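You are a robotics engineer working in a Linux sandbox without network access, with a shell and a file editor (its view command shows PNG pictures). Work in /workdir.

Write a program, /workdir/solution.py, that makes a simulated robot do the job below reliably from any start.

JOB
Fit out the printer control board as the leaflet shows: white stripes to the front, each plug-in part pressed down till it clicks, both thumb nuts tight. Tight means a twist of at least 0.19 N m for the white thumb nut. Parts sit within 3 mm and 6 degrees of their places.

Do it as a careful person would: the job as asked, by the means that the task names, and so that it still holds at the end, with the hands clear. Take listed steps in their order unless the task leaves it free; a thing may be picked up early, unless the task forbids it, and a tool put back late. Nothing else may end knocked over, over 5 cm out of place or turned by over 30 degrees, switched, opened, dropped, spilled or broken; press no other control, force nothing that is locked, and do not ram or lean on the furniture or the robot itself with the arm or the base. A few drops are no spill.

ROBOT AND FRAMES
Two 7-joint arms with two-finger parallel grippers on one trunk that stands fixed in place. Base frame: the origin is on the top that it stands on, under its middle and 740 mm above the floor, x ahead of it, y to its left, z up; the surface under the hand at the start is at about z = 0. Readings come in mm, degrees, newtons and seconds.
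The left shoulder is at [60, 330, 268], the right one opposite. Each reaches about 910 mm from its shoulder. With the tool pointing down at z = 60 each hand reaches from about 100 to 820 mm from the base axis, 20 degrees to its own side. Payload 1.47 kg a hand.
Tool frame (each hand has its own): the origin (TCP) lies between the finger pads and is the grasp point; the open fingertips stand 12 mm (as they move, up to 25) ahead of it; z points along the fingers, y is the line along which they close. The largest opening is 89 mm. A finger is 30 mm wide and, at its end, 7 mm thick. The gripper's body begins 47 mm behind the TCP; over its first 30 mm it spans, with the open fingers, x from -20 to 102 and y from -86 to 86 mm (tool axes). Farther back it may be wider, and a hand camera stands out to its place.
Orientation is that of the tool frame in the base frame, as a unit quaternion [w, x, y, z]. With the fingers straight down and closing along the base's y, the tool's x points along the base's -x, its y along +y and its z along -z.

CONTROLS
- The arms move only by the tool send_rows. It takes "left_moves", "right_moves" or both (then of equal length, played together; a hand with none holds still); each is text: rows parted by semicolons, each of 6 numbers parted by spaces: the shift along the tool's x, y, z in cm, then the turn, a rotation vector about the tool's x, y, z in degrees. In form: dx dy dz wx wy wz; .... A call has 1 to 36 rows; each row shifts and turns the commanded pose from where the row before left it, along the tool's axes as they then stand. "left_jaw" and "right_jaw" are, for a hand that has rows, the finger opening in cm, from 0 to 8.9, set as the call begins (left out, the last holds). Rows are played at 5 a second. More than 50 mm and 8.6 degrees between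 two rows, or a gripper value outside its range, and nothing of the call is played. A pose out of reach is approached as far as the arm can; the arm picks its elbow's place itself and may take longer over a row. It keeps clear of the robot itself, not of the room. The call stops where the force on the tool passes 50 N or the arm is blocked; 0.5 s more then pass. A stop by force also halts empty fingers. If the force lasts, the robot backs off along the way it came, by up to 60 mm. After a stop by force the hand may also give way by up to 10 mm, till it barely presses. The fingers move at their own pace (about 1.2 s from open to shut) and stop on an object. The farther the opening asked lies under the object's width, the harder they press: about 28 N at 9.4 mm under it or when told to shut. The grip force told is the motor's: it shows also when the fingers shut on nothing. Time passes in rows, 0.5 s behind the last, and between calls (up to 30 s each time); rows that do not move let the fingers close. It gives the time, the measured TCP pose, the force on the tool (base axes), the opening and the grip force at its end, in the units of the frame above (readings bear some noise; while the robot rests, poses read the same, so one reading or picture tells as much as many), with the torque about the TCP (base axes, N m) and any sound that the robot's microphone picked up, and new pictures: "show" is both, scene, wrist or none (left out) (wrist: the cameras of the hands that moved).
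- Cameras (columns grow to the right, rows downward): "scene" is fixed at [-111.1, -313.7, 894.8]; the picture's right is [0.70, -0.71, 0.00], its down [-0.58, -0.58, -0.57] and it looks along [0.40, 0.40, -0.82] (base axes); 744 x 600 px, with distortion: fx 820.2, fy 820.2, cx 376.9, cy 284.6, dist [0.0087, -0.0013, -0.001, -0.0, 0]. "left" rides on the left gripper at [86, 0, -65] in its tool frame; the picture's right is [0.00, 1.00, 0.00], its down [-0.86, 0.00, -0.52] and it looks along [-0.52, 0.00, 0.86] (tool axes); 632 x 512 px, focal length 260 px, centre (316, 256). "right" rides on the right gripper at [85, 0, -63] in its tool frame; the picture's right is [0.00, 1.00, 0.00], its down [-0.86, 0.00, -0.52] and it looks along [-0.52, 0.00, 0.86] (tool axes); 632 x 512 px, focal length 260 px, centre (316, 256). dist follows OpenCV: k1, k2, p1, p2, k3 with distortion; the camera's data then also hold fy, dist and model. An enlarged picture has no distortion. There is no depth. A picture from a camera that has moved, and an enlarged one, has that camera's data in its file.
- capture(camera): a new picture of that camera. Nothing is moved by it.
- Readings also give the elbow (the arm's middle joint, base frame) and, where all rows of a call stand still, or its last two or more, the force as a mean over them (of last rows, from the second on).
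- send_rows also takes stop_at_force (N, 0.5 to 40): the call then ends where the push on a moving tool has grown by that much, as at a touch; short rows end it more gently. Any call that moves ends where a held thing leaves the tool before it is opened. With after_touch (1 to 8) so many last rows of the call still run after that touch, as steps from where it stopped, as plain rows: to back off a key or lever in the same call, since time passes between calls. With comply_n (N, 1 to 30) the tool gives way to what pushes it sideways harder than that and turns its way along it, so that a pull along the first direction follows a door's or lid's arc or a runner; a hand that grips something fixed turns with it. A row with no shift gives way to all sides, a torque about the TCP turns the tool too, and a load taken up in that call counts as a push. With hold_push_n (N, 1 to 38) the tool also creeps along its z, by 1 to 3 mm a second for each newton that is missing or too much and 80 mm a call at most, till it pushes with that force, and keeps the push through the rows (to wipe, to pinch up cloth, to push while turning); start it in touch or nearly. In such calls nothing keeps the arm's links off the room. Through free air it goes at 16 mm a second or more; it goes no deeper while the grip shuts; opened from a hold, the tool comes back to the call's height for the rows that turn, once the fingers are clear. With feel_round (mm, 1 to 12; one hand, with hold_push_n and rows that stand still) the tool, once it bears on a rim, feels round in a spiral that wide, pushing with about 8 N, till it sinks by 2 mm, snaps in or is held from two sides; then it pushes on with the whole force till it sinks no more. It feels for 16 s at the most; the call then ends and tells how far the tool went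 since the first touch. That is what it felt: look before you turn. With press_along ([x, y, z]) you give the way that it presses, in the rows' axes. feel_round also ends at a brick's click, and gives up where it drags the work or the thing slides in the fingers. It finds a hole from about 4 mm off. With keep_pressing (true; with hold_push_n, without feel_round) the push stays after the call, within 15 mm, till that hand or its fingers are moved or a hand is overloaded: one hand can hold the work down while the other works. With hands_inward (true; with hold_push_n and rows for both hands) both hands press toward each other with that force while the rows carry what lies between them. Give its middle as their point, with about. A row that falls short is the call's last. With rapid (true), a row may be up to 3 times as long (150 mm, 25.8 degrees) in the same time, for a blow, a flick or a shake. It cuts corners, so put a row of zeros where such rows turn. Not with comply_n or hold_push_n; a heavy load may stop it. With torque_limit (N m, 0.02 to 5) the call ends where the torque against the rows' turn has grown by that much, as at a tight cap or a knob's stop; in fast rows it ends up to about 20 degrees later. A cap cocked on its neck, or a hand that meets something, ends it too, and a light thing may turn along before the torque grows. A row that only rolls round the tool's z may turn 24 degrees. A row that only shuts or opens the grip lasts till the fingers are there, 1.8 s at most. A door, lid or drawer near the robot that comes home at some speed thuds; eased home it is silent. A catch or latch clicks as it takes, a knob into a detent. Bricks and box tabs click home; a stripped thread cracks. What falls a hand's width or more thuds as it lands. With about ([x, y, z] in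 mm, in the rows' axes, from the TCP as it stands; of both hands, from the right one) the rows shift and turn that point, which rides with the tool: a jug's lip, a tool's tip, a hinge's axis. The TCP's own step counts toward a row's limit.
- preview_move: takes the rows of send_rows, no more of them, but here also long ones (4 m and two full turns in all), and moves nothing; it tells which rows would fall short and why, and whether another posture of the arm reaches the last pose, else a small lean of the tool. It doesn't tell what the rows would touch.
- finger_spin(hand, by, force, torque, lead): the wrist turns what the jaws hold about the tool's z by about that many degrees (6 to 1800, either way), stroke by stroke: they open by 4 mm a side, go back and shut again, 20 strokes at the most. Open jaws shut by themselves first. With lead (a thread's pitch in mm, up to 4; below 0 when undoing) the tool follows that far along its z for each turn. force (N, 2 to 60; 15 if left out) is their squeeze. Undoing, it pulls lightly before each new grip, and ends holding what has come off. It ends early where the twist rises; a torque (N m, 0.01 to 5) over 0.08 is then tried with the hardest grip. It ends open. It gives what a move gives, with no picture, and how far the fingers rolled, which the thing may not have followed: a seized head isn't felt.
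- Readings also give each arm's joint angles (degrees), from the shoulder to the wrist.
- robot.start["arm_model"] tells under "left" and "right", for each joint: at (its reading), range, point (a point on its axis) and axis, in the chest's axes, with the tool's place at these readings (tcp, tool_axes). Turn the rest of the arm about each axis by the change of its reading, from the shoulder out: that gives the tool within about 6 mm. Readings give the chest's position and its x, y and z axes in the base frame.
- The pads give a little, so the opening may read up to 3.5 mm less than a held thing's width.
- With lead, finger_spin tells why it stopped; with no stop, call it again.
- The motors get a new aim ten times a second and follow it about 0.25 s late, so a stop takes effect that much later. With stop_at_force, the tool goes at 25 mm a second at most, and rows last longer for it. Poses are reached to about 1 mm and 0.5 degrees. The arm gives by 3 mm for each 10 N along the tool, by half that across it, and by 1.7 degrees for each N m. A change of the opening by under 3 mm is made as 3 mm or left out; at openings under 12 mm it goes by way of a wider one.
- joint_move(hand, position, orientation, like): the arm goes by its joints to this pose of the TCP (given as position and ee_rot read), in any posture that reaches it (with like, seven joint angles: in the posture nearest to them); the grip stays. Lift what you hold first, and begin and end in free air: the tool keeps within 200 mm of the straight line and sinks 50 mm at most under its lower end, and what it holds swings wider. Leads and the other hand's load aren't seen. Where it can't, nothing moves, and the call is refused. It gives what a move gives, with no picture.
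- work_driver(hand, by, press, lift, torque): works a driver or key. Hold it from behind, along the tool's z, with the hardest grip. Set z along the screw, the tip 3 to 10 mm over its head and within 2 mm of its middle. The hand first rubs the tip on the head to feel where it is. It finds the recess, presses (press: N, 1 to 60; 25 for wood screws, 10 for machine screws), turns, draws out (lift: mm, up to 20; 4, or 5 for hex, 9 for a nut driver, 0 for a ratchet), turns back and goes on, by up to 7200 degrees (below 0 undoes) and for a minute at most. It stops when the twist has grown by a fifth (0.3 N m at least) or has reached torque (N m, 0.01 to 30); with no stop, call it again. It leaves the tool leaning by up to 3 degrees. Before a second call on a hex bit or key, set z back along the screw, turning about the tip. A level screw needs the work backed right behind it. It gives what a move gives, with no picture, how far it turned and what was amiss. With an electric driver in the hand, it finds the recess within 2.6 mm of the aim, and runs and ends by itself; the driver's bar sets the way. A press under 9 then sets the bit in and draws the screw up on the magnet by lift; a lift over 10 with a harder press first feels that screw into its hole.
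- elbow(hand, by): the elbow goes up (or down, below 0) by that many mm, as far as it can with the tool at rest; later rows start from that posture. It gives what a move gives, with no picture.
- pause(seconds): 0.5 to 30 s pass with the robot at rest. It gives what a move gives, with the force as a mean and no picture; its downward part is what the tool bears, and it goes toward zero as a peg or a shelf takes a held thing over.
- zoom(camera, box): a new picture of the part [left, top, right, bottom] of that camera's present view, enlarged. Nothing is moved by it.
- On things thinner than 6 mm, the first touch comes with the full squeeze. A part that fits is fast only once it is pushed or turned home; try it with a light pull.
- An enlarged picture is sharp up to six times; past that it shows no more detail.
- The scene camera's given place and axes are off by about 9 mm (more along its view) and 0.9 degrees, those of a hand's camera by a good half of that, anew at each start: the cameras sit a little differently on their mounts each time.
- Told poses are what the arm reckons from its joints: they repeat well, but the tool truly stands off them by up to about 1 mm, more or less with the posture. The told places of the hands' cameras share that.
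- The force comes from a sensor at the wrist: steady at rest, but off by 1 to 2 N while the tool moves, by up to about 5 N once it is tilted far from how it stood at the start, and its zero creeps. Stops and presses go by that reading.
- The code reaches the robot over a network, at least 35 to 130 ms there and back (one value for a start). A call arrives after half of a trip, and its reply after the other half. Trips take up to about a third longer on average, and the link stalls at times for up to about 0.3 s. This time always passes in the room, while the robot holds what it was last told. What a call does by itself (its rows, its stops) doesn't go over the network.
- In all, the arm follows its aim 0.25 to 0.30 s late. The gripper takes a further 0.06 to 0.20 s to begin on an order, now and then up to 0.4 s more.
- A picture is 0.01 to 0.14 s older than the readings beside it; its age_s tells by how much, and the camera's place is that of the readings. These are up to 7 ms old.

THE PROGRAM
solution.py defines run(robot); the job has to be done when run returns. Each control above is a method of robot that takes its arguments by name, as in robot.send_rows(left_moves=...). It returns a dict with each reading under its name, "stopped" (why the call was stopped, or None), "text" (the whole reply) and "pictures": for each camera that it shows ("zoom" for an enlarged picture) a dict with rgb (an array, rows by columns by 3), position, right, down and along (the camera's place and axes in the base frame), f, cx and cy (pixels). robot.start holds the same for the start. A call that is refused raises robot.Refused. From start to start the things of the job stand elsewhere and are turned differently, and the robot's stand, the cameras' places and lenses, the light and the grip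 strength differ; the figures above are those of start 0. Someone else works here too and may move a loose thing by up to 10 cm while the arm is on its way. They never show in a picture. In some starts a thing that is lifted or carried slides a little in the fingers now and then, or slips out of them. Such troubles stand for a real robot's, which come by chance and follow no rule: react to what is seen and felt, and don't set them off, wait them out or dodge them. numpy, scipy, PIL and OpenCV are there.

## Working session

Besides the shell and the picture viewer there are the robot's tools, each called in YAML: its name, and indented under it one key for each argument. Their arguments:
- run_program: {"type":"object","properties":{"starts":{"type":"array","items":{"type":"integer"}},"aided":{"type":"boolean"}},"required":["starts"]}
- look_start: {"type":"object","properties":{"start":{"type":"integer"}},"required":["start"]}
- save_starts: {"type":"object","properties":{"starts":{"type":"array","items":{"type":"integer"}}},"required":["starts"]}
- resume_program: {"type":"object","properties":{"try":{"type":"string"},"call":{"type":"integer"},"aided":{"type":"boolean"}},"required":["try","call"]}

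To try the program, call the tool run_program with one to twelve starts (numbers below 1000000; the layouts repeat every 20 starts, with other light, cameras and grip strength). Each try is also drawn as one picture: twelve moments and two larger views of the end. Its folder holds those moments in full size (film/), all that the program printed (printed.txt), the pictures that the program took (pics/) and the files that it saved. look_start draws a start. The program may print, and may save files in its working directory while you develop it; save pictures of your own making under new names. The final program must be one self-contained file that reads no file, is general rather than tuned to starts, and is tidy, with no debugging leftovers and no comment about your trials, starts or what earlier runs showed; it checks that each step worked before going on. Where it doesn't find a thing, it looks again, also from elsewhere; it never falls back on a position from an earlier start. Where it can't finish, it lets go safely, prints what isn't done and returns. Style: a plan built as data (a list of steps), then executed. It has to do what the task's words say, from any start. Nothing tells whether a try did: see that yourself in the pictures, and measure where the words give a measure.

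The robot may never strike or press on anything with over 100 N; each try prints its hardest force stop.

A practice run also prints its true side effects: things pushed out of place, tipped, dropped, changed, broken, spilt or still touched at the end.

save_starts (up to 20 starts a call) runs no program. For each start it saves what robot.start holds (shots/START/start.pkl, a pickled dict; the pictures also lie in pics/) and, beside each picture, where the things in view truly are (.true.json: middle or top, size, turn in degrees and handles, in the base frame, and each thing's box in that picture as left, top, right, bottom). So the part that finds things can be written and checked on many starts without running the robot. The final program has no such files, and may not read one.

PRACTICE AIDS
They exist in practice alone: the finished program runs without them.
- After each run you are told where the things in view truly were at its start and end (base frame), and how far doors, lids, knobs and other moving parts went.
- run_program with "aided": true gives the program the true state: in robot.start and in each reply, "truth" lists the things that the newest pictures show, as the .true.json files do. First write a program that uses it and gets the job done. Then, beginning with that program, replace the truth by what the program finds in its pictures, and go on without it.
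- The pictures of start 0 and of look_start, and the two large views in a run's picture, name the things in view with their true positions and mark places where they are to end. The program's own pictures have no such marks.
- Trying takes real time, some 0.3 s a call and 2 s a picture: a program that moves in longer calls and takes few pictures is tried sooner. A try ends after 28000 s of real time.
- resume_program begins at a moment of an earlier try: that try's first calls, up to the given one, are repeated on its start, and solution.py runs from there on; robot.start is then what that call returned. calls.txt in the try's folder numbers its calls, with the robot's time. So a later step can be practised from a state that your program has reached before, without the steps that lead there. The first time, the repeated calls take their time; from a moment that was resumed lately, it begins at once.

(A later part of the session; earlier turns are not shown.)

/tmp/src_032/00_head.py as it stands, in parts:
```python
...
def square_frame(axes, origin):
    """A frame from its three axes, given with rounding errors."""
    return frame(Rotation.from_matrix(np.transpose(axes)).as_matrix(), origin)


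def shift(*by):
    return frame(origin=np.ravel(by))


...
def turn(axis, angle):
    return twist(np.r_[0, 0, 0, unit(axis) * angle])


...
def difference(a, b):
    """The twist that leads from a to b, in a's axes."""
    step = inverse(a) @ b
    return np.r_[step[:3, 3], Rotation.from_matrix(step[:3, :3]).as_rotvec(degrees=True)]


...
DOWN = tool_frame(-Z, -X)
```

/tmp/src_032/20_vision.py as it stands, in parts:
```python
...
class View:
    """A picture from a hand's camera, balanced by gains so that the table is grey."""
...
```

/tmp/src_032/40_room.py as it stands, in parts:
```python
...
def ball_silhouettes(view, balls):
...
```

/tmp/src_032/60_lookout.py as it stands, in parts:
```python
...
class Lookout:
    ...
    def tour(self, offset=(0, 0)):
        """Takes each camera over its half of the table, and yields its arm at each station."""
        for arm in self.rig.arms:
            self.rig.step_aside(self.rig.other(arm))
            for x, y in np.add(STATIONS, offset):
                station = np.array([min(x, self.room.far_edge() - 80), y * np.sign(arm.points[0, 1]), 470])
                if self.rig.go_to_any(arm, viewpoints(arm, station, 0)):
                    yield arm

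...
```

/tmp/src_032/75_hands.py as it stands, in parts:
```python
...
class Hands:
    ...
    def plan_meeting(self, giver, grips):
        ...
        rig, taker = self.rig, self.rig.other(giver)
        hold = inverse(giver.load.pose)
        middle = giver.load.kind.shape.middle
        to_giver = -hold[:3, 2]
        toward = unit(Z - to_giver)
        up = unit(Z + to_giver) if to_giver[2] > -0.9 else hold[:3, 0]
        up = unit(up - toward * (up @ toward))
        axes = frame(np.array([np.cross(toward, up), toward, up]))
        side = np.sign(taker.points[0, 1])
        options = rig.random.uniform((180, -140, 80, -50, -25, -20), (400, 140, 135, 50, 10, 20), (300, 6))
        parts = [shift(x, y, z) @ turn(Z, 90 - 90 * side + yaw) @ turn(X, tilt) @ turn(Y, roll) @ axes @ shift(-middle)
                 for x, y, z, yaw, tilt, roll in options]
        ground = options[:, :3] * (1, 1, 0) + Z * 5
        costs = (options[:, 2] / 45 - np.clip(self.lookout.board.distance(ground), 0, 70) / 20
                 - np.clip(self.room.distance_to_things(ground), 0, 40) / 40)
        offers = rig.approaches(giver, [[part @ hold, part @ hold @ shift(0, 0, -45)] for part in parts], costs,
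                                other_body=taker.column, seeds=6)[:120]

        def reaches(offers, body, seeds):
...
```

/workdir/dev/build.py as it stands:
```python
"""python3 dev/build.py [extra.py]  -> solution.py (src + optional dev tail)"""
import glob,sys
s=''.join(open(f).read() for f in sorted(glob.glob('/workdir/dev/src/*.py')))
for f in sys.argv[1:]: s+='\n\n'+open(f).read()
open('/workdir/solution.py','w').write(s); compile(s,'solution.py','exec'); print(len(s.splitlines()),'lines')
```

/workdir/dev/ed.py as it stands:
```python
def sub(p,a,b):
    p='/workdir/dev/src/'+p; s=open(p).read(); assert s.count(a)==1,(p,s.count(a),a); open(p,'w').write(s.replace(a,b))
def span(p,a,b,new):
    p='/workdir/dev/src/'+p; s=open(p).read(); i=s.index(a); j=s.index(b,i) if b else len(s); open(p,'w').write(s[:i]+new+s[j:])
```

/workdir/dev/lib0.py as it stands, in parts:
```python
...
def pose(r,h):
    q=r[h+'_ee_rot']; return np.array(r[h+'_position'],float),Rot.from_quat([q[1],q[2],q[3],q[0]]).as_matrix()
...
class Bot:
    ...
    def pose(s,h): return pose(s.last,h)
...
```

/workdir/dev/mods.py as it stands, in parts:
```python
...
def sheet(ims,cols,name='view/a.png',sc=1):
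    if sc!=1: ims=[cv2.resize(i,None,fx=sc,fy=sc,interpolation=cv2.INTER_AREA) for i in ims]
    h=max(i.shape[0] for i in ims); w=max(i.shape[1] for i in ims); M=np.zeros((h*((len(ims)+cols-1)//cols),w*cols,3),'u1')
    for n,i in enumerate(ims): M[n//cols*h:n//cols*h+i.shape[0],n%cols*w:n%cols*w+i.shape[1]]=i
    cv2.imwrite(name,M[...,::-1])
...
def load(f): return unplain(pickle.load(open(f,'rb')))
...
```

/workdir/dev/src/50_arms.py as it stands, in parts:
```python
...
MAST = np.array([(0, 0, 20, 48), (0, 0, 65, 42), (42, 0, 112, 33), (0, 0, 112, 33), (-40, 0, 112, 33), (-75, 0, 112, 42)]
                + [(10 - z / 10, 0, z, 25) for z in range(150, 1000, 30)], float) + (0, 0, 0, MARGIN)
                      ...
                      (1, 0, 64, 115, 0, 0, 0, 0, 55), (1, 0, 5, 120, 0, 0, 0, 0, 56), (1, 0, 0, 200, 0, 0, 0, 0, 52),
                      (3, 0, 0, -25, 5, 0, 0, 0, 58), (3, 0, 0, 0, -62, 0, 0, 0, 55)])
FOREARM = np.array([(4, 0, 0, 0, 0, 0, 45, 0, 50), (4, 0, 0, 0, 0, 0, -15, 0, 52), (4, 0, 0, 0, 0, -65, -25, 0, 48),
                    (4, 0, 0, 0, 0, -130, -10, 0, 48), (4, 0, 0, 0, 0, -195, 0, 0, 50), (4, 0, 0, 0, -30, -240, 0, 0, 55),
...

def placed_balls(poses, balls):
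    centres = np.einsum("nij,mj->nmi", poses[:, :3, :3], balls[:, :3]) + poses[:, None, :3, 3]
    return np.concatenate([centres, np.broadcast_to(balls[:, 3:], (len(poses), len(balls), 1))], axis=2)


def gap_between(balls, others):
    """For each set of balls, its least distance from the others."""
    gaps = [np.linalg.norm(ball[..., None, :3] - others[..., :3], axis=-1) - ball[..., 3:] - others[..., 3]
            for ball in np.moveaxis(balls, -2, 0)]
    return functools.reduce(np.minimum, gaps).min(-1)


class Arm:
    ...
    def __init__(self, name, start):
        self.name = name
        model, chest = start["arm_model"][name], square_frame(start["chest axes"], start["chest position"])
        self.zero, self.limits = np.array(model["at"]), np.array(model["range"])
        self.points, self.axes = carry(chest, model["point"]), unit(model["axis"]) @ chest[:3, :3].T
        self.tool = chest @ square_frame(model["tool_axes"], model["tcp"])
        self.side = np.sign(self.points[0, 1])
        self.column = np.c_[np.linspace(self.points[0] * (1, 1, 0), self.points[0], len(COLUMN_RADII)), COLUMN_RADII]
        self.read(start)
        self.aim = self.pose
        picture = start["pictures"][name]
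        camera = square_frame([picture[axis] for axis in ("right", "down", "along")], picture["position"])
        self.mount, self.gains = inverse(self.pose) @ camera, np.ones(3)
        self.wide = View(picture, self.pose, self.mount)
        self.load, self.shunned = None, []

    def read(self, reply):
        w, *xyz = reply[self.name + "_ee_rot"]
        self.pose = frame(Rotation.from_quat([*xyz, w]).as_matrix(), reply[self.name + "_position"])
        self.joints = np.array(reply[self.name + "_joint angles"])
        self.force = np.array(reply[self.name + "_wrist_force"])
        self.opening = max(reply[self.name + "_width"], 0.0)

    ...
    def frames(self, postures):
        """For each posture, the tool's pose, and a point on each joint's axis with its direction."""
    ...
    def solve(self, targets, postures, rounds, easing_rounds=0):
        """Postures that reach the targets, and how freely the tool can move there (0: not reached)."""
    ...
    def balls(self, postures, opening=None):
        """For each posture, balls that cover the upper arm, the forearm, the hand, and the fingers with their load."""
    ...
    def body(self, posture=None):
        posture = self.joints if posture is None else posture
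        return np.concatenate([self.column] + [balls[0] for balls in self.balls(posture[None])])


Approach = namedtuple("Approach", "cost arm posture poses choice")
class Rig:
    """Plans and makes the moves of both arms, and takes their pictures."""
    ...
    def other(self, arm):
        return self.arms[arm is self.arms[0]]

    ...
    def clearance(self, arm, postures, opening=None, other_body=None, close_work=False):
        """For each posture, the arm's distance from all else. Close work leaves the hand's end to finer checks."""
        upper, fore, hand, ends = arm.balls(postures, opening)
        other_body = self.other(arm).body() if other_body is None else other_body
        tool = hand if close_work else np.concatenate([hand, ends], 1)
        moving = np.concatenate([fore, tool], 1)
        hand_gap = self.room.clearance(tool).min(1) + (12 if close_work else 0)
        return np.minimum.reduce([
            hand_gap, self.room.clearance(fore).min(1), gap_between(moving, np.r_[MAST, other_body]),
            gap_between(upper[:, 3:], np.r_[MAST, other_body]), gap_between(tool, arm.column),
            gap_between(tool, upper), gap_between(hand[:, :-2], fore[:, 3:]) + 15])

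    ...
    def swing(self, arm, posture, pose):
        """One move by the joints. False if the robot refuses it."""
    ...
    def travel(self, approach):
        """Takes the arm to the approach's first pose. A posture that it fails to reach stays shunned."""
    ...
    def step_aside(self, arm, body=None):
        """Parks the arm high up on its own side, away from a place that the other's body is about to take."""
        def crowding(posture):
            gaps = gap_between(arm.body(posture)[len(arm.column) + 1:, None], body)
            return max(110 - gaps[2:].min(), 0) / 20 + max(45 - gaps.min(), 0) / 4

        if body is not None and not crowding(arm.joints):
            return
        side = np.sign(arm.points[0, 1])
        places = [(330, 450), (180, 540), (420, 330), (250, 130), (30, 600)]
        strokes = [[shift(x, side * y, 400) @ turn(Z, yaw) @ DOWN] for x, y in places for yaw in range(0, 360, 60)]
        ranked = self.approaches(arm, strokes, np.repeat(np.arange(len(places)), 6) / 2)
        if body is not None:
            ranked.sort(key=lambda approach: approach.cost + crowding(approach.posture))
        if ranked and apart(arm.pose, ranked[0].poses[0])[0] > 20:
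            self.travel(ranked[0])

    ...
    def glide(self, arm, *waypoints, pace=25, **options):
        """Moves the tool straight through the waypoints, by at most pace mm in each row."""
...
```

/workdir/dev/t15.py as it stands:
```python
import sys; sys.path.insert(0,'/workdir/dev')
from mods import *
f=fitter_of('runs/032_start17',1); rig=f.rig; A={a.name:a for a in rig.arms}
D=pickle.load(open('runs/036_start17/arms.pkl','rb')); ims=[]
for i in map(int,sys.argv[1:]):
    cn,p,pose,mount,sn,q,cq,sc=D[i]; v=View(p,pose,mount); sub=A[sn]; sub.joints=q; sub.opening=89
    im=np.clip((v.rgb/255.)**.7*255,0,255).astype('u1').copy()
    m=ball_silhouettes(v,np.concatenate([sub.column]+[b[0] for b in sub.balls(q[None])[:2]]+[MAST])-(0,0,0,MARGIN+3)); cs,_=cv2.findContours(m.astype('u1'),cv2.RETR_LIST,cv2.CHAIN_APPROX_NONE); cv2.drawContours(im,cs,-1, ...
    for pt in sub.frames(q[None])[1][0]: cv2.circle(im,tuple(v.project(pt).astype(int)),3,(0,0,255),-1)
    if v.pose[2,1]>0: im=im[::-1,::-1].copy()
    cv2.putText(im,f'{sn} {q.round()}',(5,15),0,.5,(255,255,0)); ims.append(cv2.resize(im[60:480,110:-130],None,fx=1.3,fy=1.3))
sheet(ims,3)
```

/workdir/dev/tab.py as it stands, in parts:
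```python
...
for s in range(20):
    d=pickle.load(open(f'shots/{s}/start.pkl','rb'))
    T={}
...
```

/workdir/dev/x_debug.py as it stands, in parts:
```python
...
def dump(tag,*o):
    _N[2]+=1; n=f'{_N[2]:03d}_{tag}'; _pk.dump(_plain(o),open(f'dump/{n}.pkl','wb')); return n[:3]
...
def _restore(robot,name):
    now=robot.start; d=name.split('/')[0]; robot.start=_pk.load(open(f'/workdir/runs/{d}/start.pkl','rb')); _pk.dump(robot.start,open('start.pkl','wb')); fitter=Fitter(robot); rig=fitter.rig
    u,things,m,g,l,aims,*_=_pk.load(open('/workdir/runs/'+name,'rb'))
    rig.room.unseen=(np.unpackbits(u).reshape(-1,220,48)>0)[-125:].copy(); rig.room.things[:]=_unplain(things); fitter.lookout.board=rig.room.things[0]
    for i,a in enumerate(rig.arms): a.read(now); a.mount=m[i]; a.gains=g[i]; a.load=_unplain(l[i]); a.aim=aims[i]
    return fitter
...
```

View /workdir/view/a.png

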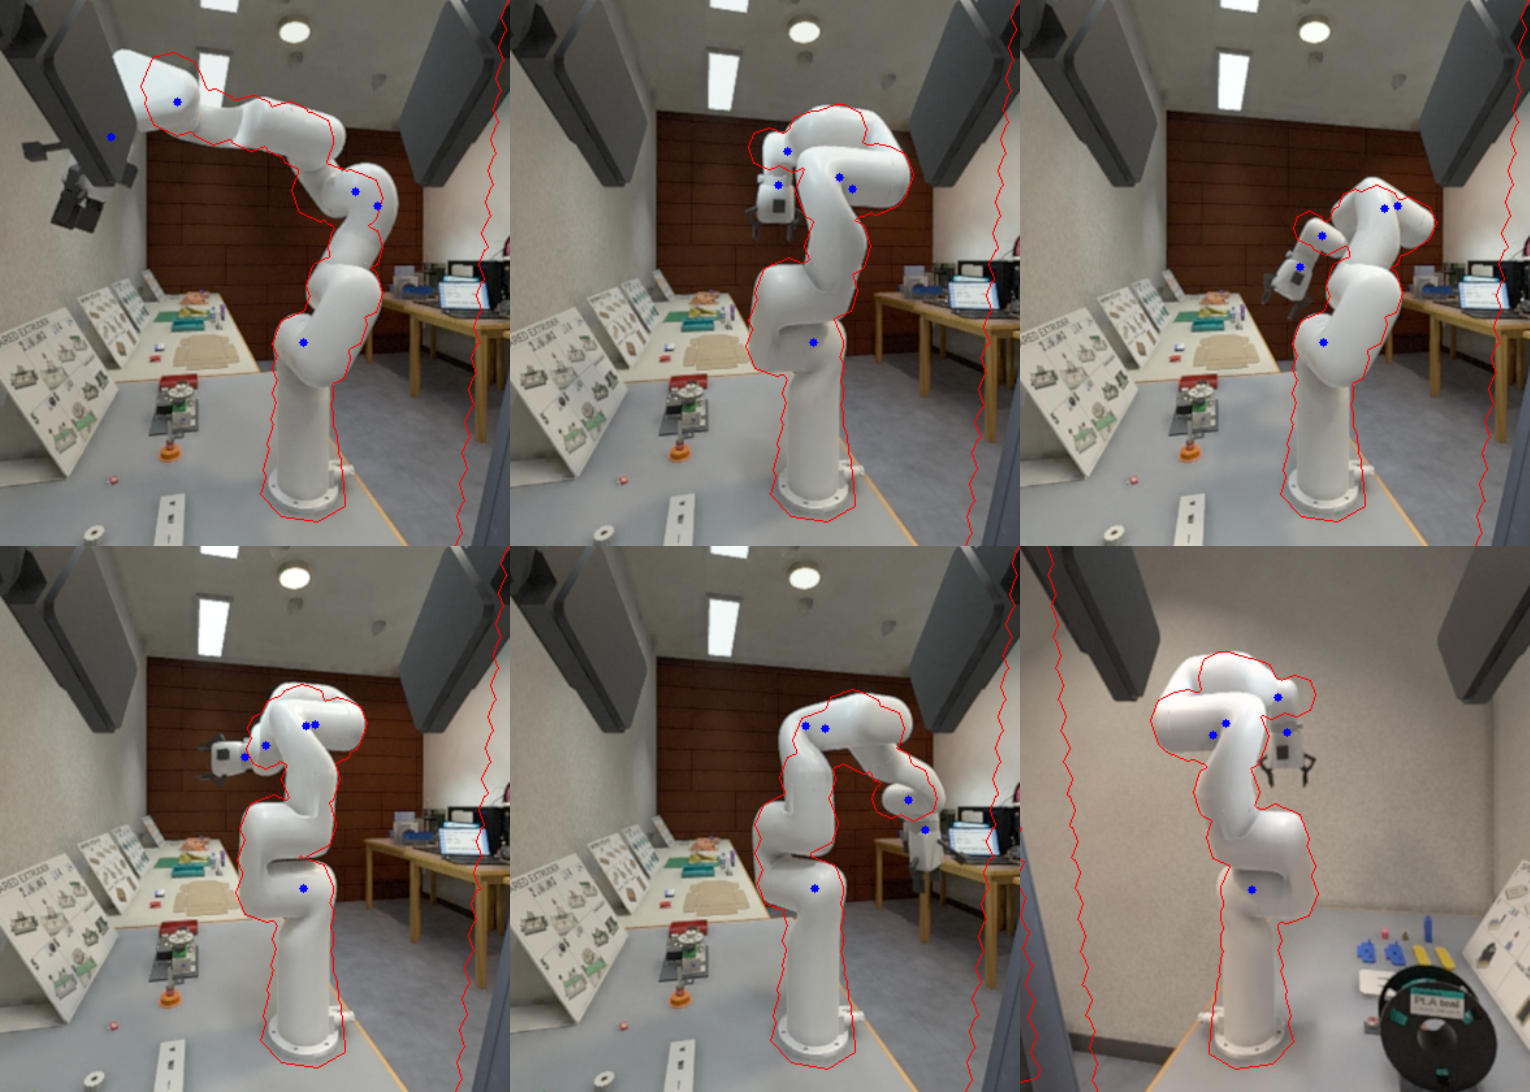

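```bash
cd /workdir && cat > /tmp/e.py <<'E'
import sys; sys.path.insert(0,'/workdir/dev')
from ed import *
f='50_arms.py'
span(f,'FOREARM = ','def placed_balls','''FOREARM = np.array([(4, 0, 0, 0, 0, 0, 0, 0, 52), (4, 0, 0, 0, 0, 0, -45, 0, 46), (4, 0, 0, 0, 0, -65, -35, 0, 46),
                    (4, 0, 0, 0, 0, -130, -10, 0, 46), (4, 0, 0, 0, 0, -200, 0, 0, 50), (4, 0, 0, 0, -5, -260, 0, 0, 52),
                    (4, 0, 0, 0, -58, -270, 0, 0, 56)])


''')
sub(f,'gap_between(upper[:, 3:], np.r_[MAST, other_body])','gap_between(upper[:, 2:], np.r_[MAST, other_body])')
sub(f,'gap_between(hand[:, :-2], fore[:, 3:]) + 15','gap_between(hand[:, :-2], fore[:, 3:]) + 5')
sub(f,"        side = np.sign(arm.points[0, 1])\n","")
sub(f,"shift(x, side * y, 400)","shift(x, arm.side * y, 400)")
sub('60_lookout.py',"y * np.sign(arm.points[0, 1])","y * arm.side")
sub('75_hands.py',"        side = np.sign(taker.points[0, 1])\n","")
sub('75_hands.py',"90 - 90 * side + yaw","90 - 90 * taker.side + yaw")
E
python3 /tmp/e.py; sed -i 's/sub.balls(q\[None\])\[:2\]/sub.balls(q[None])[:2]]+[sub.balls(q[None])[2][0]+(0,0,0,MARGIN+3)/' dev/t15.py; sed -i 's/\[b\[0\] for b in sub.balls(q\[None\])\[:2\]\]+\[sub.balls(q\[None\])\[2\]\[0\]+(0,0,0,MARGIN+3)\]/[b[0] for b in sub.balls(q[None])[:2]]+[sub.balls(q[None])[2][0]+(0,0,0,MARGIN+3)]/' dev/t15.py; python3 dev/t15.py 0 2 4 5 7 9
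cat > dev/x_test.py <<'E'
def _comp(rig,arm,q):
    o=rig.other(arm); upper,fore,hand,ends=arm.balls(np.array(q,float)); tool=np.concatenate([hand,ends],1); ob=o.body()
    return dict(fm=gap_between(fore,MAST),tm=gap_between(tool,MAST),fo=gap_between(fore,ob),to=gap_between(tool,ob),um=gap_between(upper[:,2:],np.r_[MAST,ob]),tc=gap_between(tool,arm.column),tu=gap_between(tool,upper),hf=gap_between(hand[:,:-2],fore[:,3:])+5,fu=gap_between(fore[:,:3],upper[:,:5]))
def run(robot):
    rig=Rig(robot); L,R=rig.arms; rig.room.unseen[:]=False; rnd=np.random.default_rng(1)
    for a in rig.arms: rig.glide(a,shift(0,0,400-a.pose[2,3])@a.pose,pace=45,opening=30)
    rig.room.unseen[0,0,0]=True; out=[]
    for arm in rig.arms:
      rig.step_aside(rig.other(arm))
      for key in ('tm','fm','tm','to','tc','tu','fu','um','hf','tm','fo')*3:
        for _ in range(12):
            # a random straight way in joint space that ends in contact of this kind
            T=np.array([shift(rnd.uniform((-50,-380,130),(330,380,420)))@turn(Z,rnd.uniform(0,360))@turn(Y,rnd.uniform(0,100 if key=='hf' else 50))@turn(Z,rnd.uniform(0,360))@DOWN for _ in range(200)])
            q,fr=arm.solve(T,rnd.uniform((-160,-60,-70,60,-150,-40,-170),(160,40,70,170,150,110,170),(200,7)),30,20); q=q[fr>.05]
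            c=_comp(rig,arm,q); rest=np.min([v for k,v in c.items() if k!=key],0); ok=(c[key]>25)&(c[key]<60)&(rest>45)&(rig.clearance(arm,q)>25)&(np.abs(q[:,2])<90)
            if ok.any(): break
        else: print(key,'none'); continue
        q=q[ok]; q=q[np.abs(q-arm.joints).max(1).argmin()]
        g=(_comp(rig,arm,q+np.eye(7)*.2)[key]-_comp(rig,arm,q[None])[key])/.2; way=q-np.outer(np.arange(0,100,1.),g/(g@g)); c=_comp(rig,arm,way)
        try: rig.travel(Approach(0,arm,q,arm.frames(q[None])[0],0))
        except Trouble as e: print(key,e); continue
        last=None
        for want in range(24,-30,-6):
            i=np.argmin(np.abs(c[key]-want)); T=arm.frames(way[i][None])[0][0]
            if np.abs(way[i]-arm.joints).max()>12 or abs(c[key][i]-want)>3: res='far'; break
            t=rig.robot.preview_move(**{arm.name+'_moves':' '.join(f'{v:.4f}' for v in difference(arm.pose,T)/(10,10,10,1,1,1))})['text']
            if 'meet' in t: res='rows'; break
            if not rig.swing(arm,way[i],T): res='ref'; break
            if np.abs(way[i]-arm.joints).max()>1.5: res='dev'; break
        else: res='free'
        print(arm.name,key,res,want,' '.join(f'{k}{v[i]:.0f}' for k,v in c.items() if k!=key and v[i]<35),way[i].round(),T[:3,3].round())
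        out.append((arm.name,key,res,way[i],rig.other(arm).joints))
        if not rig.swing(arm,q,arm.frames(q[None])[0][0]): print('  stuck'); rig.glide(arm,arm.frames(q[None])[0][0])
    _pk.dump(out,open('limits.pkl','wb'))
E
python3 dev/build.py dev/x_debug.py dev/x_test.py
```

```text
2258 lines
```

View /workdir/view/a.png

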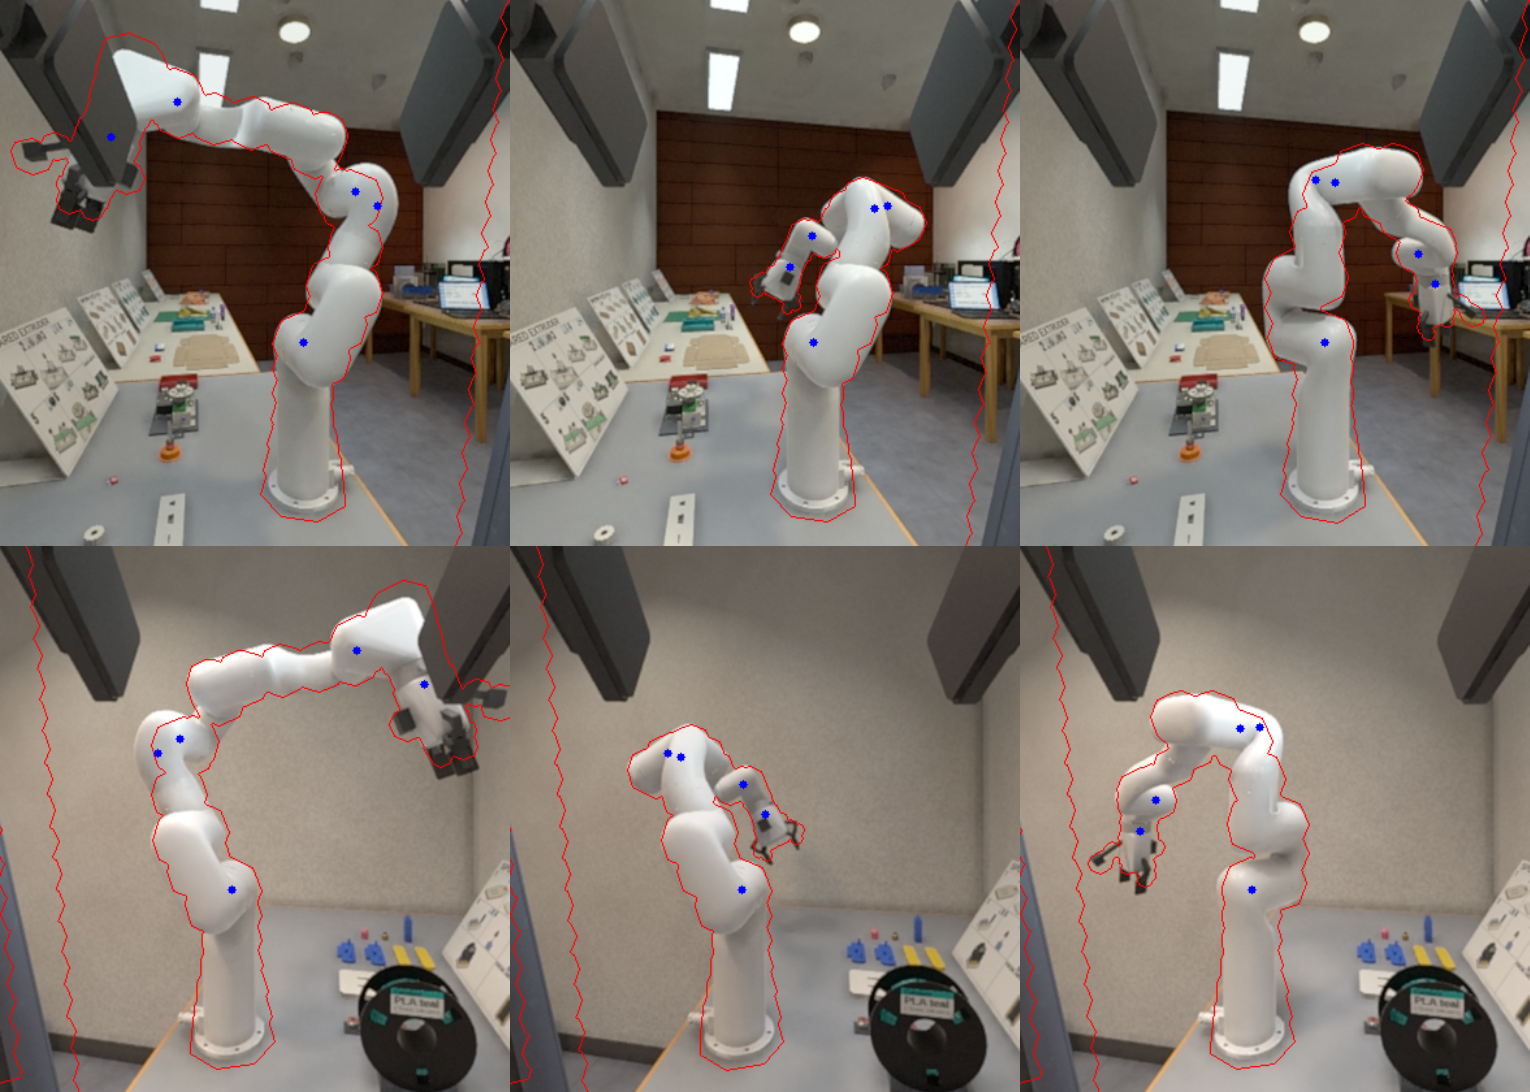

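```bash
cd /workdir && cat > /tmp/e.py <<'E'
import sys; sys.path.insert(0,'/workdir/dev')
from ed import *
f='50_arms.py'
sub(f,"(3, 0, 0, -25, 5, 0, 0, 0, 58), (3, 0, 0, 0, -62, 0, 0, 0, 55)])","(2, 0, 0, -25, 15, 0, 0, 0, 52), (3, 0, 0, 0, 15, 0, 0, 0, 54), (3, 0, 0, 0, -62, 0, 0, 0, 55)])")
s=open('/workdir/dev/x_test.py').read()
s=s.replace("    rig.room.unseen[0,0,0]=True; out=[]","    rig.room.unseen=(np.unpackbits(_pk.load(open('/workdir/runs/032_start17/state0.pkl','rb'))[0]).reshape(-1,220,48)>0)[-125:].copy(); rig.room.skin=None; out=[]")
open('/workdir/dev/x_test.py','w').write(s)
E
python3 /tmp/e.py; python3 dev/build.py dev/x_debug.py dev/x_test.py
```

```text
2258 lines
```

run_program:
  starts: [17]

```text
start 17: the program ran to its end; ended at 532 s after 563 calls; force stops 0; side effects: none; picture: runs/037_start17/film.png
truly, at the start (base frame, mm): orange fan bridge middle [470.0, 28.0, 8.0], turned 95.0 degrees; green motor driver middle [240.0, 2.0, 7.0], turned -89.0 degrees; green motor driver middle [231.0, 114.0, 7.0], turned -105.0 degrees; green motor driver middle [157.0, 120.0, 7.0], turned 28.0 degrees; purple motor driver middle [170.0, 37.0, 7.0], turned -44.0 degrees; purple motor driver middle [344.0, 125.0, 7.0], turned -23.0 degrees; blue radio module middle [283.0, 99.0, 7.0], turned 144.0 degrees; red fuse middle [405.0, -416.0, 3.0], turned -68.0 degrees; blue fuse middle [108.0, -193.0, 3.0], turned -69.0 degrees; wide terminal block middle [476.0, -263.0, 6.0], turned 44.0 degrees; narrow terminal block middle [274.0, -61.0, 6.0], turned -62.0 degrees; white thumb nut middle [468.0, -208.0, 8.0], turned 139.0 degrees; white thumb nut middle [399.0, -280.0, 8.0], turned -89.0 degrees; teal filament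 spool middle [365.0, 285.0, 84.0], turned 0.0 degrees; white plug holder middle [290.0, -270.0, 5.0], turned -90.0 degrees; grey spool chock middle [365.0, 285.0, 11.0], turned -90.0 degrees
truly, at the end (base frame, mm): orange fan bridge middle [470.0, 28.0, 8.0], turned 95.0 degrees; green motor driver middle [240.0, 2.0, 7.0], turned -89.0 degrees; green motor driver middle [231.0, 114.0, 7.0], turned -105.0 degrees; green motor driver middle [157.0, 120.0, 7.0], turned 28.0 degrees; purple motor driver middle [170.0, 37.0, 7.0], turned -44.0 degrees; purple motor driver middle [344.0, 125.0, 7.0], turned -23.0 degrees; blue radio module middle [283.0, 99.0, 7.0], turned 144.0 degrees; red fuse middle [405.0, -416.0, 3.0], turned -68.0 degrees; blue fuse middle [108.0, -193.0, 3.0], turned -69.0 degrees; wide terminal block middle [476.0, -263.0, 6.0], turned 44.0 degrees; narrow terminal block middle [274.0, -61.0, 6.0], turned -62.0 degrees; white thumb nut middle [468.0, -208.0, 8.0], turned 139.0 degrees; white thumb nut middle [399.0, -280.0, 8.0], turned -89.0 degrees; teal filament spool middle [365.0, 285.0, 84.0], turned 0.0 degrees; ball bearing middle [324.0, 385.0, 15.0], turned -90.0 degrees; ball bearing middle [366.0, 385.0, 15.0], turned -90.0 degrees
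4  [ 80. -69.   5. 177. -29.  39.  27.] [148.  41. 241.]
um none
left hf far 24  [ 18.  26.  26. 100. -11. 150. -14.] [276. 204. 328.]
left tm dev 6  [ 91. -55.   1. 160.   7.  71. -66.] [ 28.  95. 225.]
fo none
right tm free -24  [  59.  -20.   19.  130.   28.  105. -120.] [ -5. -78. 284.]
right fm dev 24  [ 165.  -45.  -25.  140.  -10.  107. -133.] [ -45. -202.  282.]
right tm free -24  [  88.  -45.    3.  163.   11.   44. -145.] [ 39. -11. 208.]
right to dev 24  [-126.  -84.  -41.   41. -114.  142.  -47.] [231. 226. 240.]
right tc ref -6 tu9 [  2. -63.  -2. 167.   2.  96.  54.] [ 161. -317.  180.]
right tu ref -6 tc-4 [ -0. -62.  19. 159.  -0. 101.  95.] [ 169. -327.  227.]
right fu ref -6 tc19 [-40. -61.  39. 177.  32.  73. 115.] [ 210. -361.   94.]
right um dev 0  [-68. -66. -14. 125.  -4. 138. -80.] [  17. -352.  414.]
right hf dev 24  [-140.  -62.  -76.   91. -107.  156.  109.] [231. 122. 362.]
tm the right arm's moves were refused
fo none
right tm dev 18  [ 67. -23.  13. 133. -39.  52.  35.] [227.  90. 342.]
right fm dev 24  [ 78. -15.   7. 114. -26. 117. -21.] [188. -94. 370.]
right tm dev 24  [136. -27. -52. 149.  32.  25.  95.] [ 39. 115. 215.]
right to ref -12  [  76.   34.   -1.   75.   17.   75. -137.] [156. 284. 197.]
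right tc dev 24 tu22 [ -9. -73.  17. 134.  -4. 123. -65.] [ 115. -318.  384.]
right tu dev 0 tc24 [-15. -87.   7. 136.  14. 134. -85.] [  56. -258.  367.]
right fu dev 0  [ 74. -77. -19. 182. -13.  56. -81.] [ 143. -117.  158.]
right um far 24  [-114.  -79.  -52.   64. -157.  134.   42.] [171. 317. 402.]
right hf dev 24  [-139. -102.  -27.   66.  -71.  155.   33.] [204.  92. 275.]
right tm dev 24  [ 62. -76.  25. 158.  17.  45.  69.] [ 80. -12. 391.]
fo none
right tm dev 18  [110. -50.  -2. 155. -34. 107.  63.] [ 162. -180.  274.]
right fm free -24  [ -0. -48.  70. 129.  37.  65.  84.] [148.  90. 227.]
right tm free -24 fm1 [ 67. -28.  21. 137. -32.  74. -94.] [192.  -5. 304.]
right to rows -24 fo18 [ 70.  39.  18.  83. -17. 103.  10.] [157. 107. 127.]
right tc far 24 tu24 [ 170.  -67.  -17.  134.   11.  135. -127.] [  45. -336.  389.]
right tu ref -6 tc-9 [ 108.  -71.   -4.  143.   -0.  120. -128.] [  47. -266.  336.]
right fu dev 0 tc8 [  26.  -52.   -1.  182.  -40.   64. -153.] [ 255. -373.  107.]
right um dev 18  [-54. -61.  22. 125.  15. 108.  91.] [ 258. -344.  416.]
right hf far 24  [-128. -108.   22.   73.  -70.  155.   68.] [250.  41. 383.]
right tm dev 12  [131. -60.   7. 140. -31.  83. -28.] [-31. -88. 428.]
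fo none
```

```bash
cd /workdir && grep -v "dev\|none\|far" runs/037_start17/printed.txt | sed 's/  */ /g' | sort -k2,2 | cut -c1-110; grep -c dev runs/037_start17/printed.txt; grep "POSTURE" runs/037_start17/log.txt | sed 's/  */ /g' | cut -c1-140; grep -B3 "were refused" runs/037_start17/log.txt | sed 's/REFUSED joint_move it found no way there; nothing moved/REF/; s/  */ /g' | cut -c1-170
```

```text
right fm free -24 [ -0. -48. 70. 129. 37. 65. 84.] [148. 90. 227.]
left fu ref -6 [ 76. -71. 29. 180. 12. 70. 73.] [100. 167. 124.]
right fu ref -6 tc19 [-40. -61. 39. 177. 32. 73. 115.] [ 210. -361. 94.]
right tc ref -6 tu9 [ 2. -63. -2. 167. 2. 96. 54.] [ 161. -317. 180.]
tm the right arm's moves were refused
to the left arm finds no free way
to the left arm finds no free way
left tm free -24 [ 49. -14. 15. 148. 45. 74. -42.] [ 52. 22. 162.]
left tm free -24 [ 54. -7. 21. 126. 13. 99. -91.] [ 75. 60. 227.]
left tm free -24 fm5 [ 58. -27. 30. 148. -9. 32. 31.] [114. -92. 233.]
right tm free -24 [ 59. -20. 19. 130. 28. 105. -120.] [ -5. -78. 284.]
right tm free -24 [ 88. -45. 3. 163. 11. 44. -145.] [ 39. -11. 208.]
right tm free -24 fm1 [ 67. -28. 21. 137. -32. 74. -94.] [192. -5. 304.]
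right to ref -12 [ 76. 34. -1. 75. 17. 75. -137.] [156. 284. 197.]
right to rows -24 fo18 [ 70. 39. 18. 83. -17. 103. 10.] [157. 107. 127.]
left tu ref 0 tc-4 [ 45. -43. -20. 145. -1. 114. -88.] [154. 282. 274.]
right tu ref -6 tc-4 [ -0. -62. 19. 159. -0. 101. 95.] [ 169. -327. 227.]
right tu ref -6 tc-9 [ 108. -71. -4. 143. -0. 120. -128.] [ 47. -266. 336.]
34
[0 0s] POSTURE [ 44.2 -56.3 3.4 151.1 145.9 -63.4 -35. ] [ -2.29 -102.79 11.46 170.57 6.61 71.13 87.97]
[0 0s] POSTURE [ 44.2 -56.3 3.3 151.1 145.9 -63.4 -35.1] [ -2.29 -102.79 11.46 170.57 6.61 71.13 87.97]
[0 0s] POSTURE [ 97.5 -79.6 -6.8 147.8 -22.1 82.9 -6.6] [126.51 -83.85 -10.65 145.55 -38.2 96.77 13.51]
[0 0s] POSTURE [ 6.3 -78.2 -8.9 130.4 36.5 78. -47.1] [108.17 -87.17 2.63 128.3 -49.68 91.03 28.19]
[0 0s] POSTURE [ -83.4 15.5 -60.2 18.9 -145.9 141. -92.4] [ -90.74 13.3 -37.16 19.52 -165. 142.53 -96.09]
[0 0s] POSTURE [ 83. -80.9 -30.9 181.1 -29.4 60.2 -69.7] [ 73.71 -77.31 -18.52 182.07 -13.17 56.15 -80.65]
[0 0s] POSTURE [-119.7 -70. -65.2 62.7 -135.4 128.4 49.9] [-114.37 -78.89 -51.82 64.13 -156.78 134.09 41.62]
[0 0s] POSTURE [-119.8 -70.1 -65. 62.8 -135.4 128.3 49.8] [-114.37 -78.89 -51.82 64.13 -156.78 134.09 41.62]
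[0 0s] POSTURE [ 149.9 -62.2 -11.7 127.1 11.2 139.6 -146.6] [ 170. -66.94 -16.92 128.16 13.26 135.66 -126.39]
[0 0s] POSTURE [ 149.8 -62.2 -11.7 127. 11.2 139.6 -146.5] [ 170. -66.94 -16.92 128.16 13.26 135.66 -126.39]
[0 0s] POSTURE [-67.2 -38.9 53.8 64.2 -57.9 156.1 112.8] [-93.89 -59.78 31.74 70.47 -35.44 135.09 88.94]
[0 0s] POSTURE [ 2.3 34.3 58.7 68. 38.7 122.6 -7.7] [-130.19 -98.16 20.08 63.74 -70.39 144.78 68.29]
[0 0s] POSTURE [ 11.3 27. 38.2 77.2 42.9 123.1 -22.2] [-128.07 -108.2 21.72 73.06 -69.55 146.62 67.96]
[0 0s] POSTURE [ 11.2 27. 38.3 77.2 42.8 123. -22.2] [-128.07 -108.2 21.72 73.06 -69.55 146.62 67.96]
[0 0s] route 002 [31.99 36.68]
[0 0s] TROUBLE the left arm finds no free way
[0 0s] POSTURE [ -83.4 15.5 -60.2 18.9 -145.9 141. -92.4] [ -90.74 13.3 -37.16 19.52 -165. 142.53 -96.09]
[0 0s] TROUBLE the right arm's moves were refused
```

```bash
cd /workdir && cat > /tmp/a.py <<'E'
import sys; sys.path.insert(0,'/workdir/dev')
from mods import *
ims=[]
for s in range(20):
    st=pickle.load(open(f'shots/{s}/start.pkl','rb')); p=st['pictures']['scene']; print(s,np.round(p['position']),np.round(st['chest position']),end=' | ' if s%3<2 else '\n')
    if s in (15,17,16,4,8,2):
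        v=View(p,np.eye(4),square_frame([p[a] for a in ('right','down','along')],p['position'])); im=v.rgb.copy()
        m=ball_silhouettes(v,MAST[:26]-(0,0,0,MARGIN+2)); cs,_=cv2.findContours(m.astype('u1'),cv2.RETR_LIST,cv2.CHAIN_APPROX_NONE); cv2.drawContours(im,cs,-1,(255,0,0),1); cv2.putText(im,str(s),(5,25),0,.9,(255,255,0),2); ims.append(im)
sheet(ims,3,sc=.66)
E
python3 /tmp/a.py
```

```text
0 [-111. -314.  895.] [  0.   0. 268.] | 1 [ 114. -631.  686.] [ -0.  -0. 268.] | 2 [ -18.   23. 1022.] [  0.  -0. 268.]
3 [-133.  -81. 1054.] [ -0.   0. 268.] | 4 [-200. -258.  889.] [ -0.   0. 268.] | 5 [-135. -469.  778.] [ -0.   0. 268.]
6 [-154. -395.  822.] [  0.  -0. 268.] | 7 [ 96. 698. 591.] [ -0.  -0. 268.] | 8 [ -40.   76. 1066.] [  0.  -0. 268.]
9 [  71. -723.  692.] [ -0.   0. 268.] | 10 [  50. -204. 1025.] [ -0.   0. 268.] | 11 [-190.  389.  788.] [ -0.   0. 268.]
12 [-147.  319.  846.] [  0.   0. 268.] | 13 [ 50. 633. 599.] [ -0.   0. 268.] | 14 [121. 708. 674.] [ -0.   0. 268.]
15 [-29.  67. 952.] [  0.  -0. 268.] | 16 [-217. -446.  734.] [ -0.  -0. 268.] | 17 [-20. 282. 885.] [  0.  -0. 268.]
18 [-209.  470.  841.] [ -0.   0. 268.] | 19 [  79. -751.  607.] [ -0.   0. 268.] | 
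```

View /workdir/view/a.png

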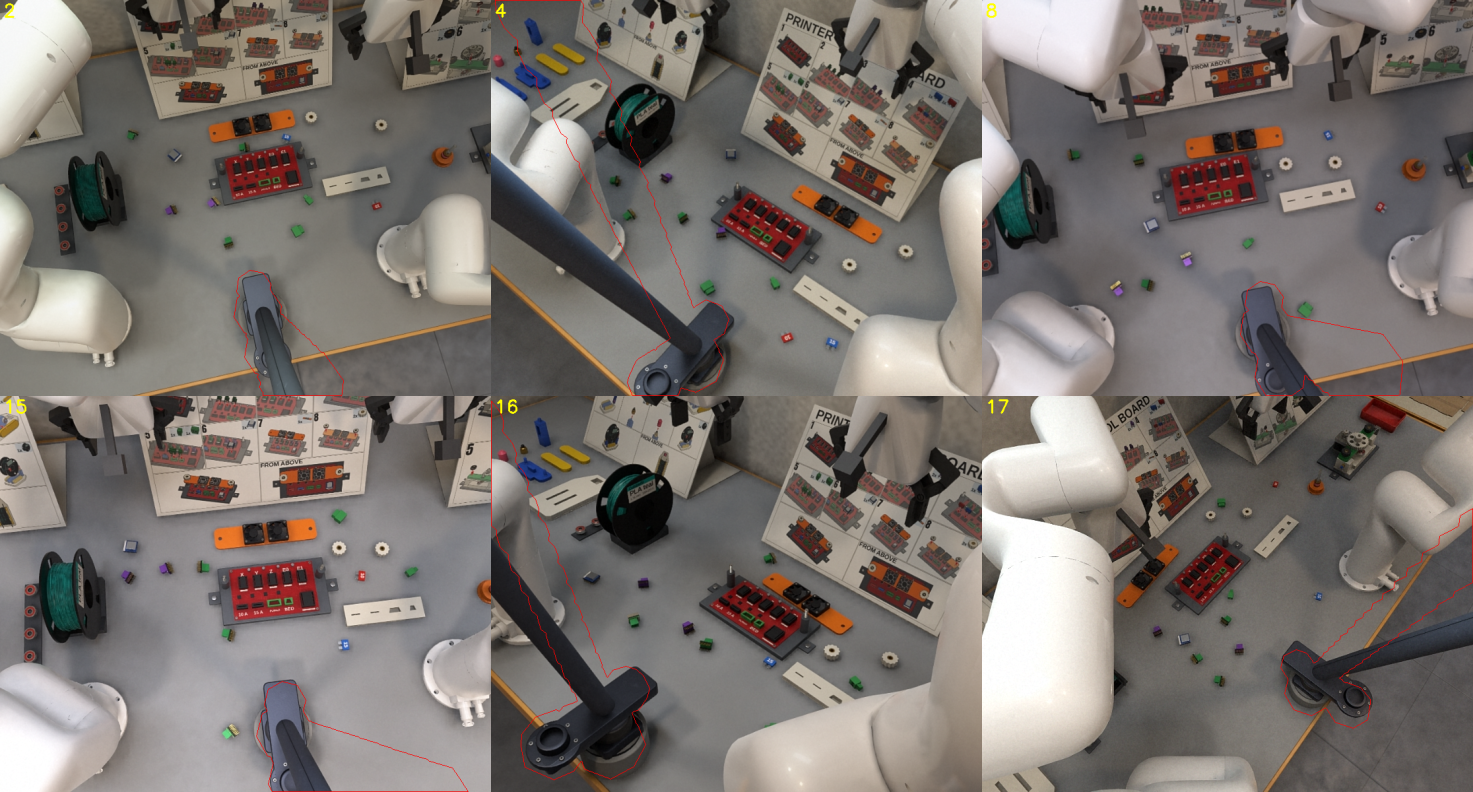

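```bash
cd /workdir && cat > /tmp/a.py <<'E'
import sys; sys.path.insert(0,'/workdir/dev')
from mods import *
for s,pts in ((4,((301,523),(0,285),(0,237),(0,330))),(16,((161,468),(0,236))),(17,((520,412),(744,358)))):
    st=pickle.load(open(f'shots/{s}/start.pkl','rb')); p=st['pictures']['scene']; c=np.array(p['position'])
    for u,v in pts:
        d=np.array(p['along'])+np.array(p['right'])*(u-p['cx'])/p['f']+np.array(p['down'])*(v-p['cy'])/p['f']; print(s,(c-d*c[1]/d[1]).round())
E
python3 /tmp/a.py
cat > dev/x_test.py <<'E'
def run(robot):
    fitter=_restore(robot,'032_start15/state1.pkl'); rig=fitter.rig; arm=rig.arms[0]; arm.aim=arm.pose; P=arm.pose; q0=arm.joints
    print(arm.joints,arm.pose[:3,3],arm.force,arm.opening)
    for d in (X,-X,Y,-Y,Z,-Z):
        print(d,robot.preview_move(left_moves=' '.join(f'{v:.4f}' for v in difference(P,shift(d*100)@P)/(10,10,10,1,1,1)))['text'][:150])
    for d in (0*X,X*10,Z*10,X*40,X*80,X*120):
        T=shift(d)@P; q=arm.solve(T[None],arm.joints[None],20)[0][0]; print(d,rig.swing(arm,q,T),q.round(),arm.joints.round())
    for q in ([29,-23,38,136,-119,-20,-32],[30,-21,34,136,-106,-10,-33],[31,-19,30,136,-93,0,-34],[33,-17,25,136,-80,10,-35],[34,-15,21,137,-66,21,-36]):
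        q=np.array(q,float); T=arm.frames(q[None])[0][0]; print(q,rig.swing(arm,q,T),arm.joints.round())
E
python3 dev/build.py dev/x_debug.py dev/x_test.py
```

```text
4 [ -3.   0. 100.]
4 [-137.    0.  625.]
4 [-127.    0.  648.]
4 [-146.    0.  603.]
16 [ -5.   0. 125.]
16 [-66.   0. 419.]
17 [ -4.   0. 192.]
17 [-106.    0.  507.]
2233 lines
```

resume_program:
  try: "032_start15"
  call: 304

```text
start 15: the program ran to its end; ended at 529 s after 17 calls; force stops 0; side effects: cb driver y is still touched; picture: runs/038_start15/film.png
truly, at the start (base frame, mm): orange fan bridge middle [375.0, -20.0, 8.0], turned -90.0 degrees; green motor driver middle [180.0, 75.0, 7.0], turned 70.0 degrees; green motor driver middle [7.0, 90.0, 7.0], turned 123.0 degrees; green motor driver middle [319.0, 109.0, 7.0], turned -95.0 degrees; purple motor driver middle [323.0, 179.0, 7.0], turned 104.0 degrees; purple motor driver middle [315.0, 254.0, 7.0], turned 57.0 degrees; blue radio module middle [378.0, 245.0, 7.0], turned 168.0 degrees; red fuse middle [267.0, -190.0, 3.0], turned -15.0 degrees; blue fuse middle [137.0, -135.0, 3.0], turned -3.0 degrees; wide terminal block middle [395.0, -170.0, 6.0], turned -48.0 degrees; narrow terminal block middle [262.0, -289.0, 6.0], turned -69.0 degrees; white thumb nut middle [324.0, -157.0, 8.0], turned -82.0 degrees; white thumb nut middle [313.0, -240.0, 8.0], turned -105.0 degrees; teal filament spool middle [265.0, 335.0, 84.0], turned 0.0 degrees; leaflet middle [534.0, -20.0, 133.0], turned -90.0 degrees; white plug holder middle [190.0, -220.0, 5.0], turned -90.0 degrees
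truly, at the end (base frame, mm): orange fan bridge middle [375.0, -20.0, 8.0], turned -90.0 degrees; green motor driver middle [220.0, 176.0, 7.0], turned 90.0 degrees; green motor driver middle [275.0, 36.0, 27.0], turned -90.0 degrees; purple motor driver middle [323.0, 179.0, 7.0], turned 104.0 degrees; purple motor driver middle [315.0, 254.0, 7.0], turned 57.0 degrees; blue radio module middle [378.0, 245.0, 7.0], turned 168.0 degrees; red fuse middle [267.0, -190.0, 3.0], turned -15.0 degrees; blue fuse middle [137.0, -135.0, 3.0], turned -3.0 degrees; wide terminal block middle [395.0, -170.0, 6.0], turned -48.0 degrees; narrow terminal block middle [262.0, -289.0, 6.0], turned -69.0 degrees; white thumb nut middle [324.0, -157.0, 8.0], turned -82.0 degrees; white thumb nut middle [313.0, -240.0, 8.0], turned -105.0 degrees; leaflet middle [534.0, -20.0, 133.0], turned -90.0 degrees; white plug holder middle [190.0, -220.0, 5.0], turned -90.0 degrees; black thumb nut middle [190.0, -538.0, 64.0], turned -90.0 degrees; small white gear middle [231.0, -600.0, 67.0], turned 0.0 degrees
[  28.9  -23.    38.2  135.9 -119.1  -20.1  -32.2] [ 119.4 -132.9  277. ] [-0.4  0.   0.4] 20.4
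[1. 0. 0.] every row is in reach
[-1. -0. -0.] left hand would fall short: row 1 (row 1: the arm would meet the robot's body; short by 23.0 mm and 0.0 degrees; no clear posture reaches the last pos
[0. 1. 0.] every row is in reach
[-0. -1. -0.] left hand would fall short: row 1 (row 1: the arm would meet the other arm; short by 22.0 mm and 0.0 degrees; no clear posture reaches the last pose f
[0. 0. 1.] every row is in reach
[-0. -0. -1.] every row is in reach
[0. 0. 0.] True [  29.  -23.   38.  136. -119.  -20.  -32.] [  29.  -23.   38.  136. -119.  -20.  -32.]
[10.  0.  0.] True [  30.  -22.   36.  136. -119.  -20.  -34.] [  30.  -22.   36.  136. -119.  -20.  -34.]
[ 0.  0. 10.] True [  26.  -25.   40.  134. -120.  -23.  -30.] [  26.  -24.   40.  134. -120.  -23.  -30.]
[40.  0.  0.] True [  34.  -18.   28.  135. -117.  -19.  -41.] [  33.  -18.   29.  135. -117.  -19.  -41.]
[80.  0.  0.] True [  37.  -13.   19.  134. -114.  -20.  -51.] [  36.  -13.   21.  134. -114.  -20.  -50.]
[120.   0.   0.] True [  37.   -9.   14.  132. -112.  -22.  -59.] [  35.   -9.   16.  132. -112.  -22.  -58.]
[  29.  -23.   38.  136. -119.  -20.  -32.] True [  29.  -23.   38.  136. -119.  -20.  -32.]
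[  30.  -21.   34.  136. -106.  -10.  -33.] True [  30.  -20.   34.  135. -111.  -10.  -28.]
[ 31. -19.  30. 136. -93.   0. -34.] True [ 31. -19.  30. 136. -95.   0. -32.]
[ 33. -17.  25. 136. -80.  10. -35.] True [ 32. -17.  26. 136. -80.  10. -35.]
[ 34. -15.  21. 137. -66.  21. -36.] True [ 32. -15.  23. 137. -65.  20. -36.]
```

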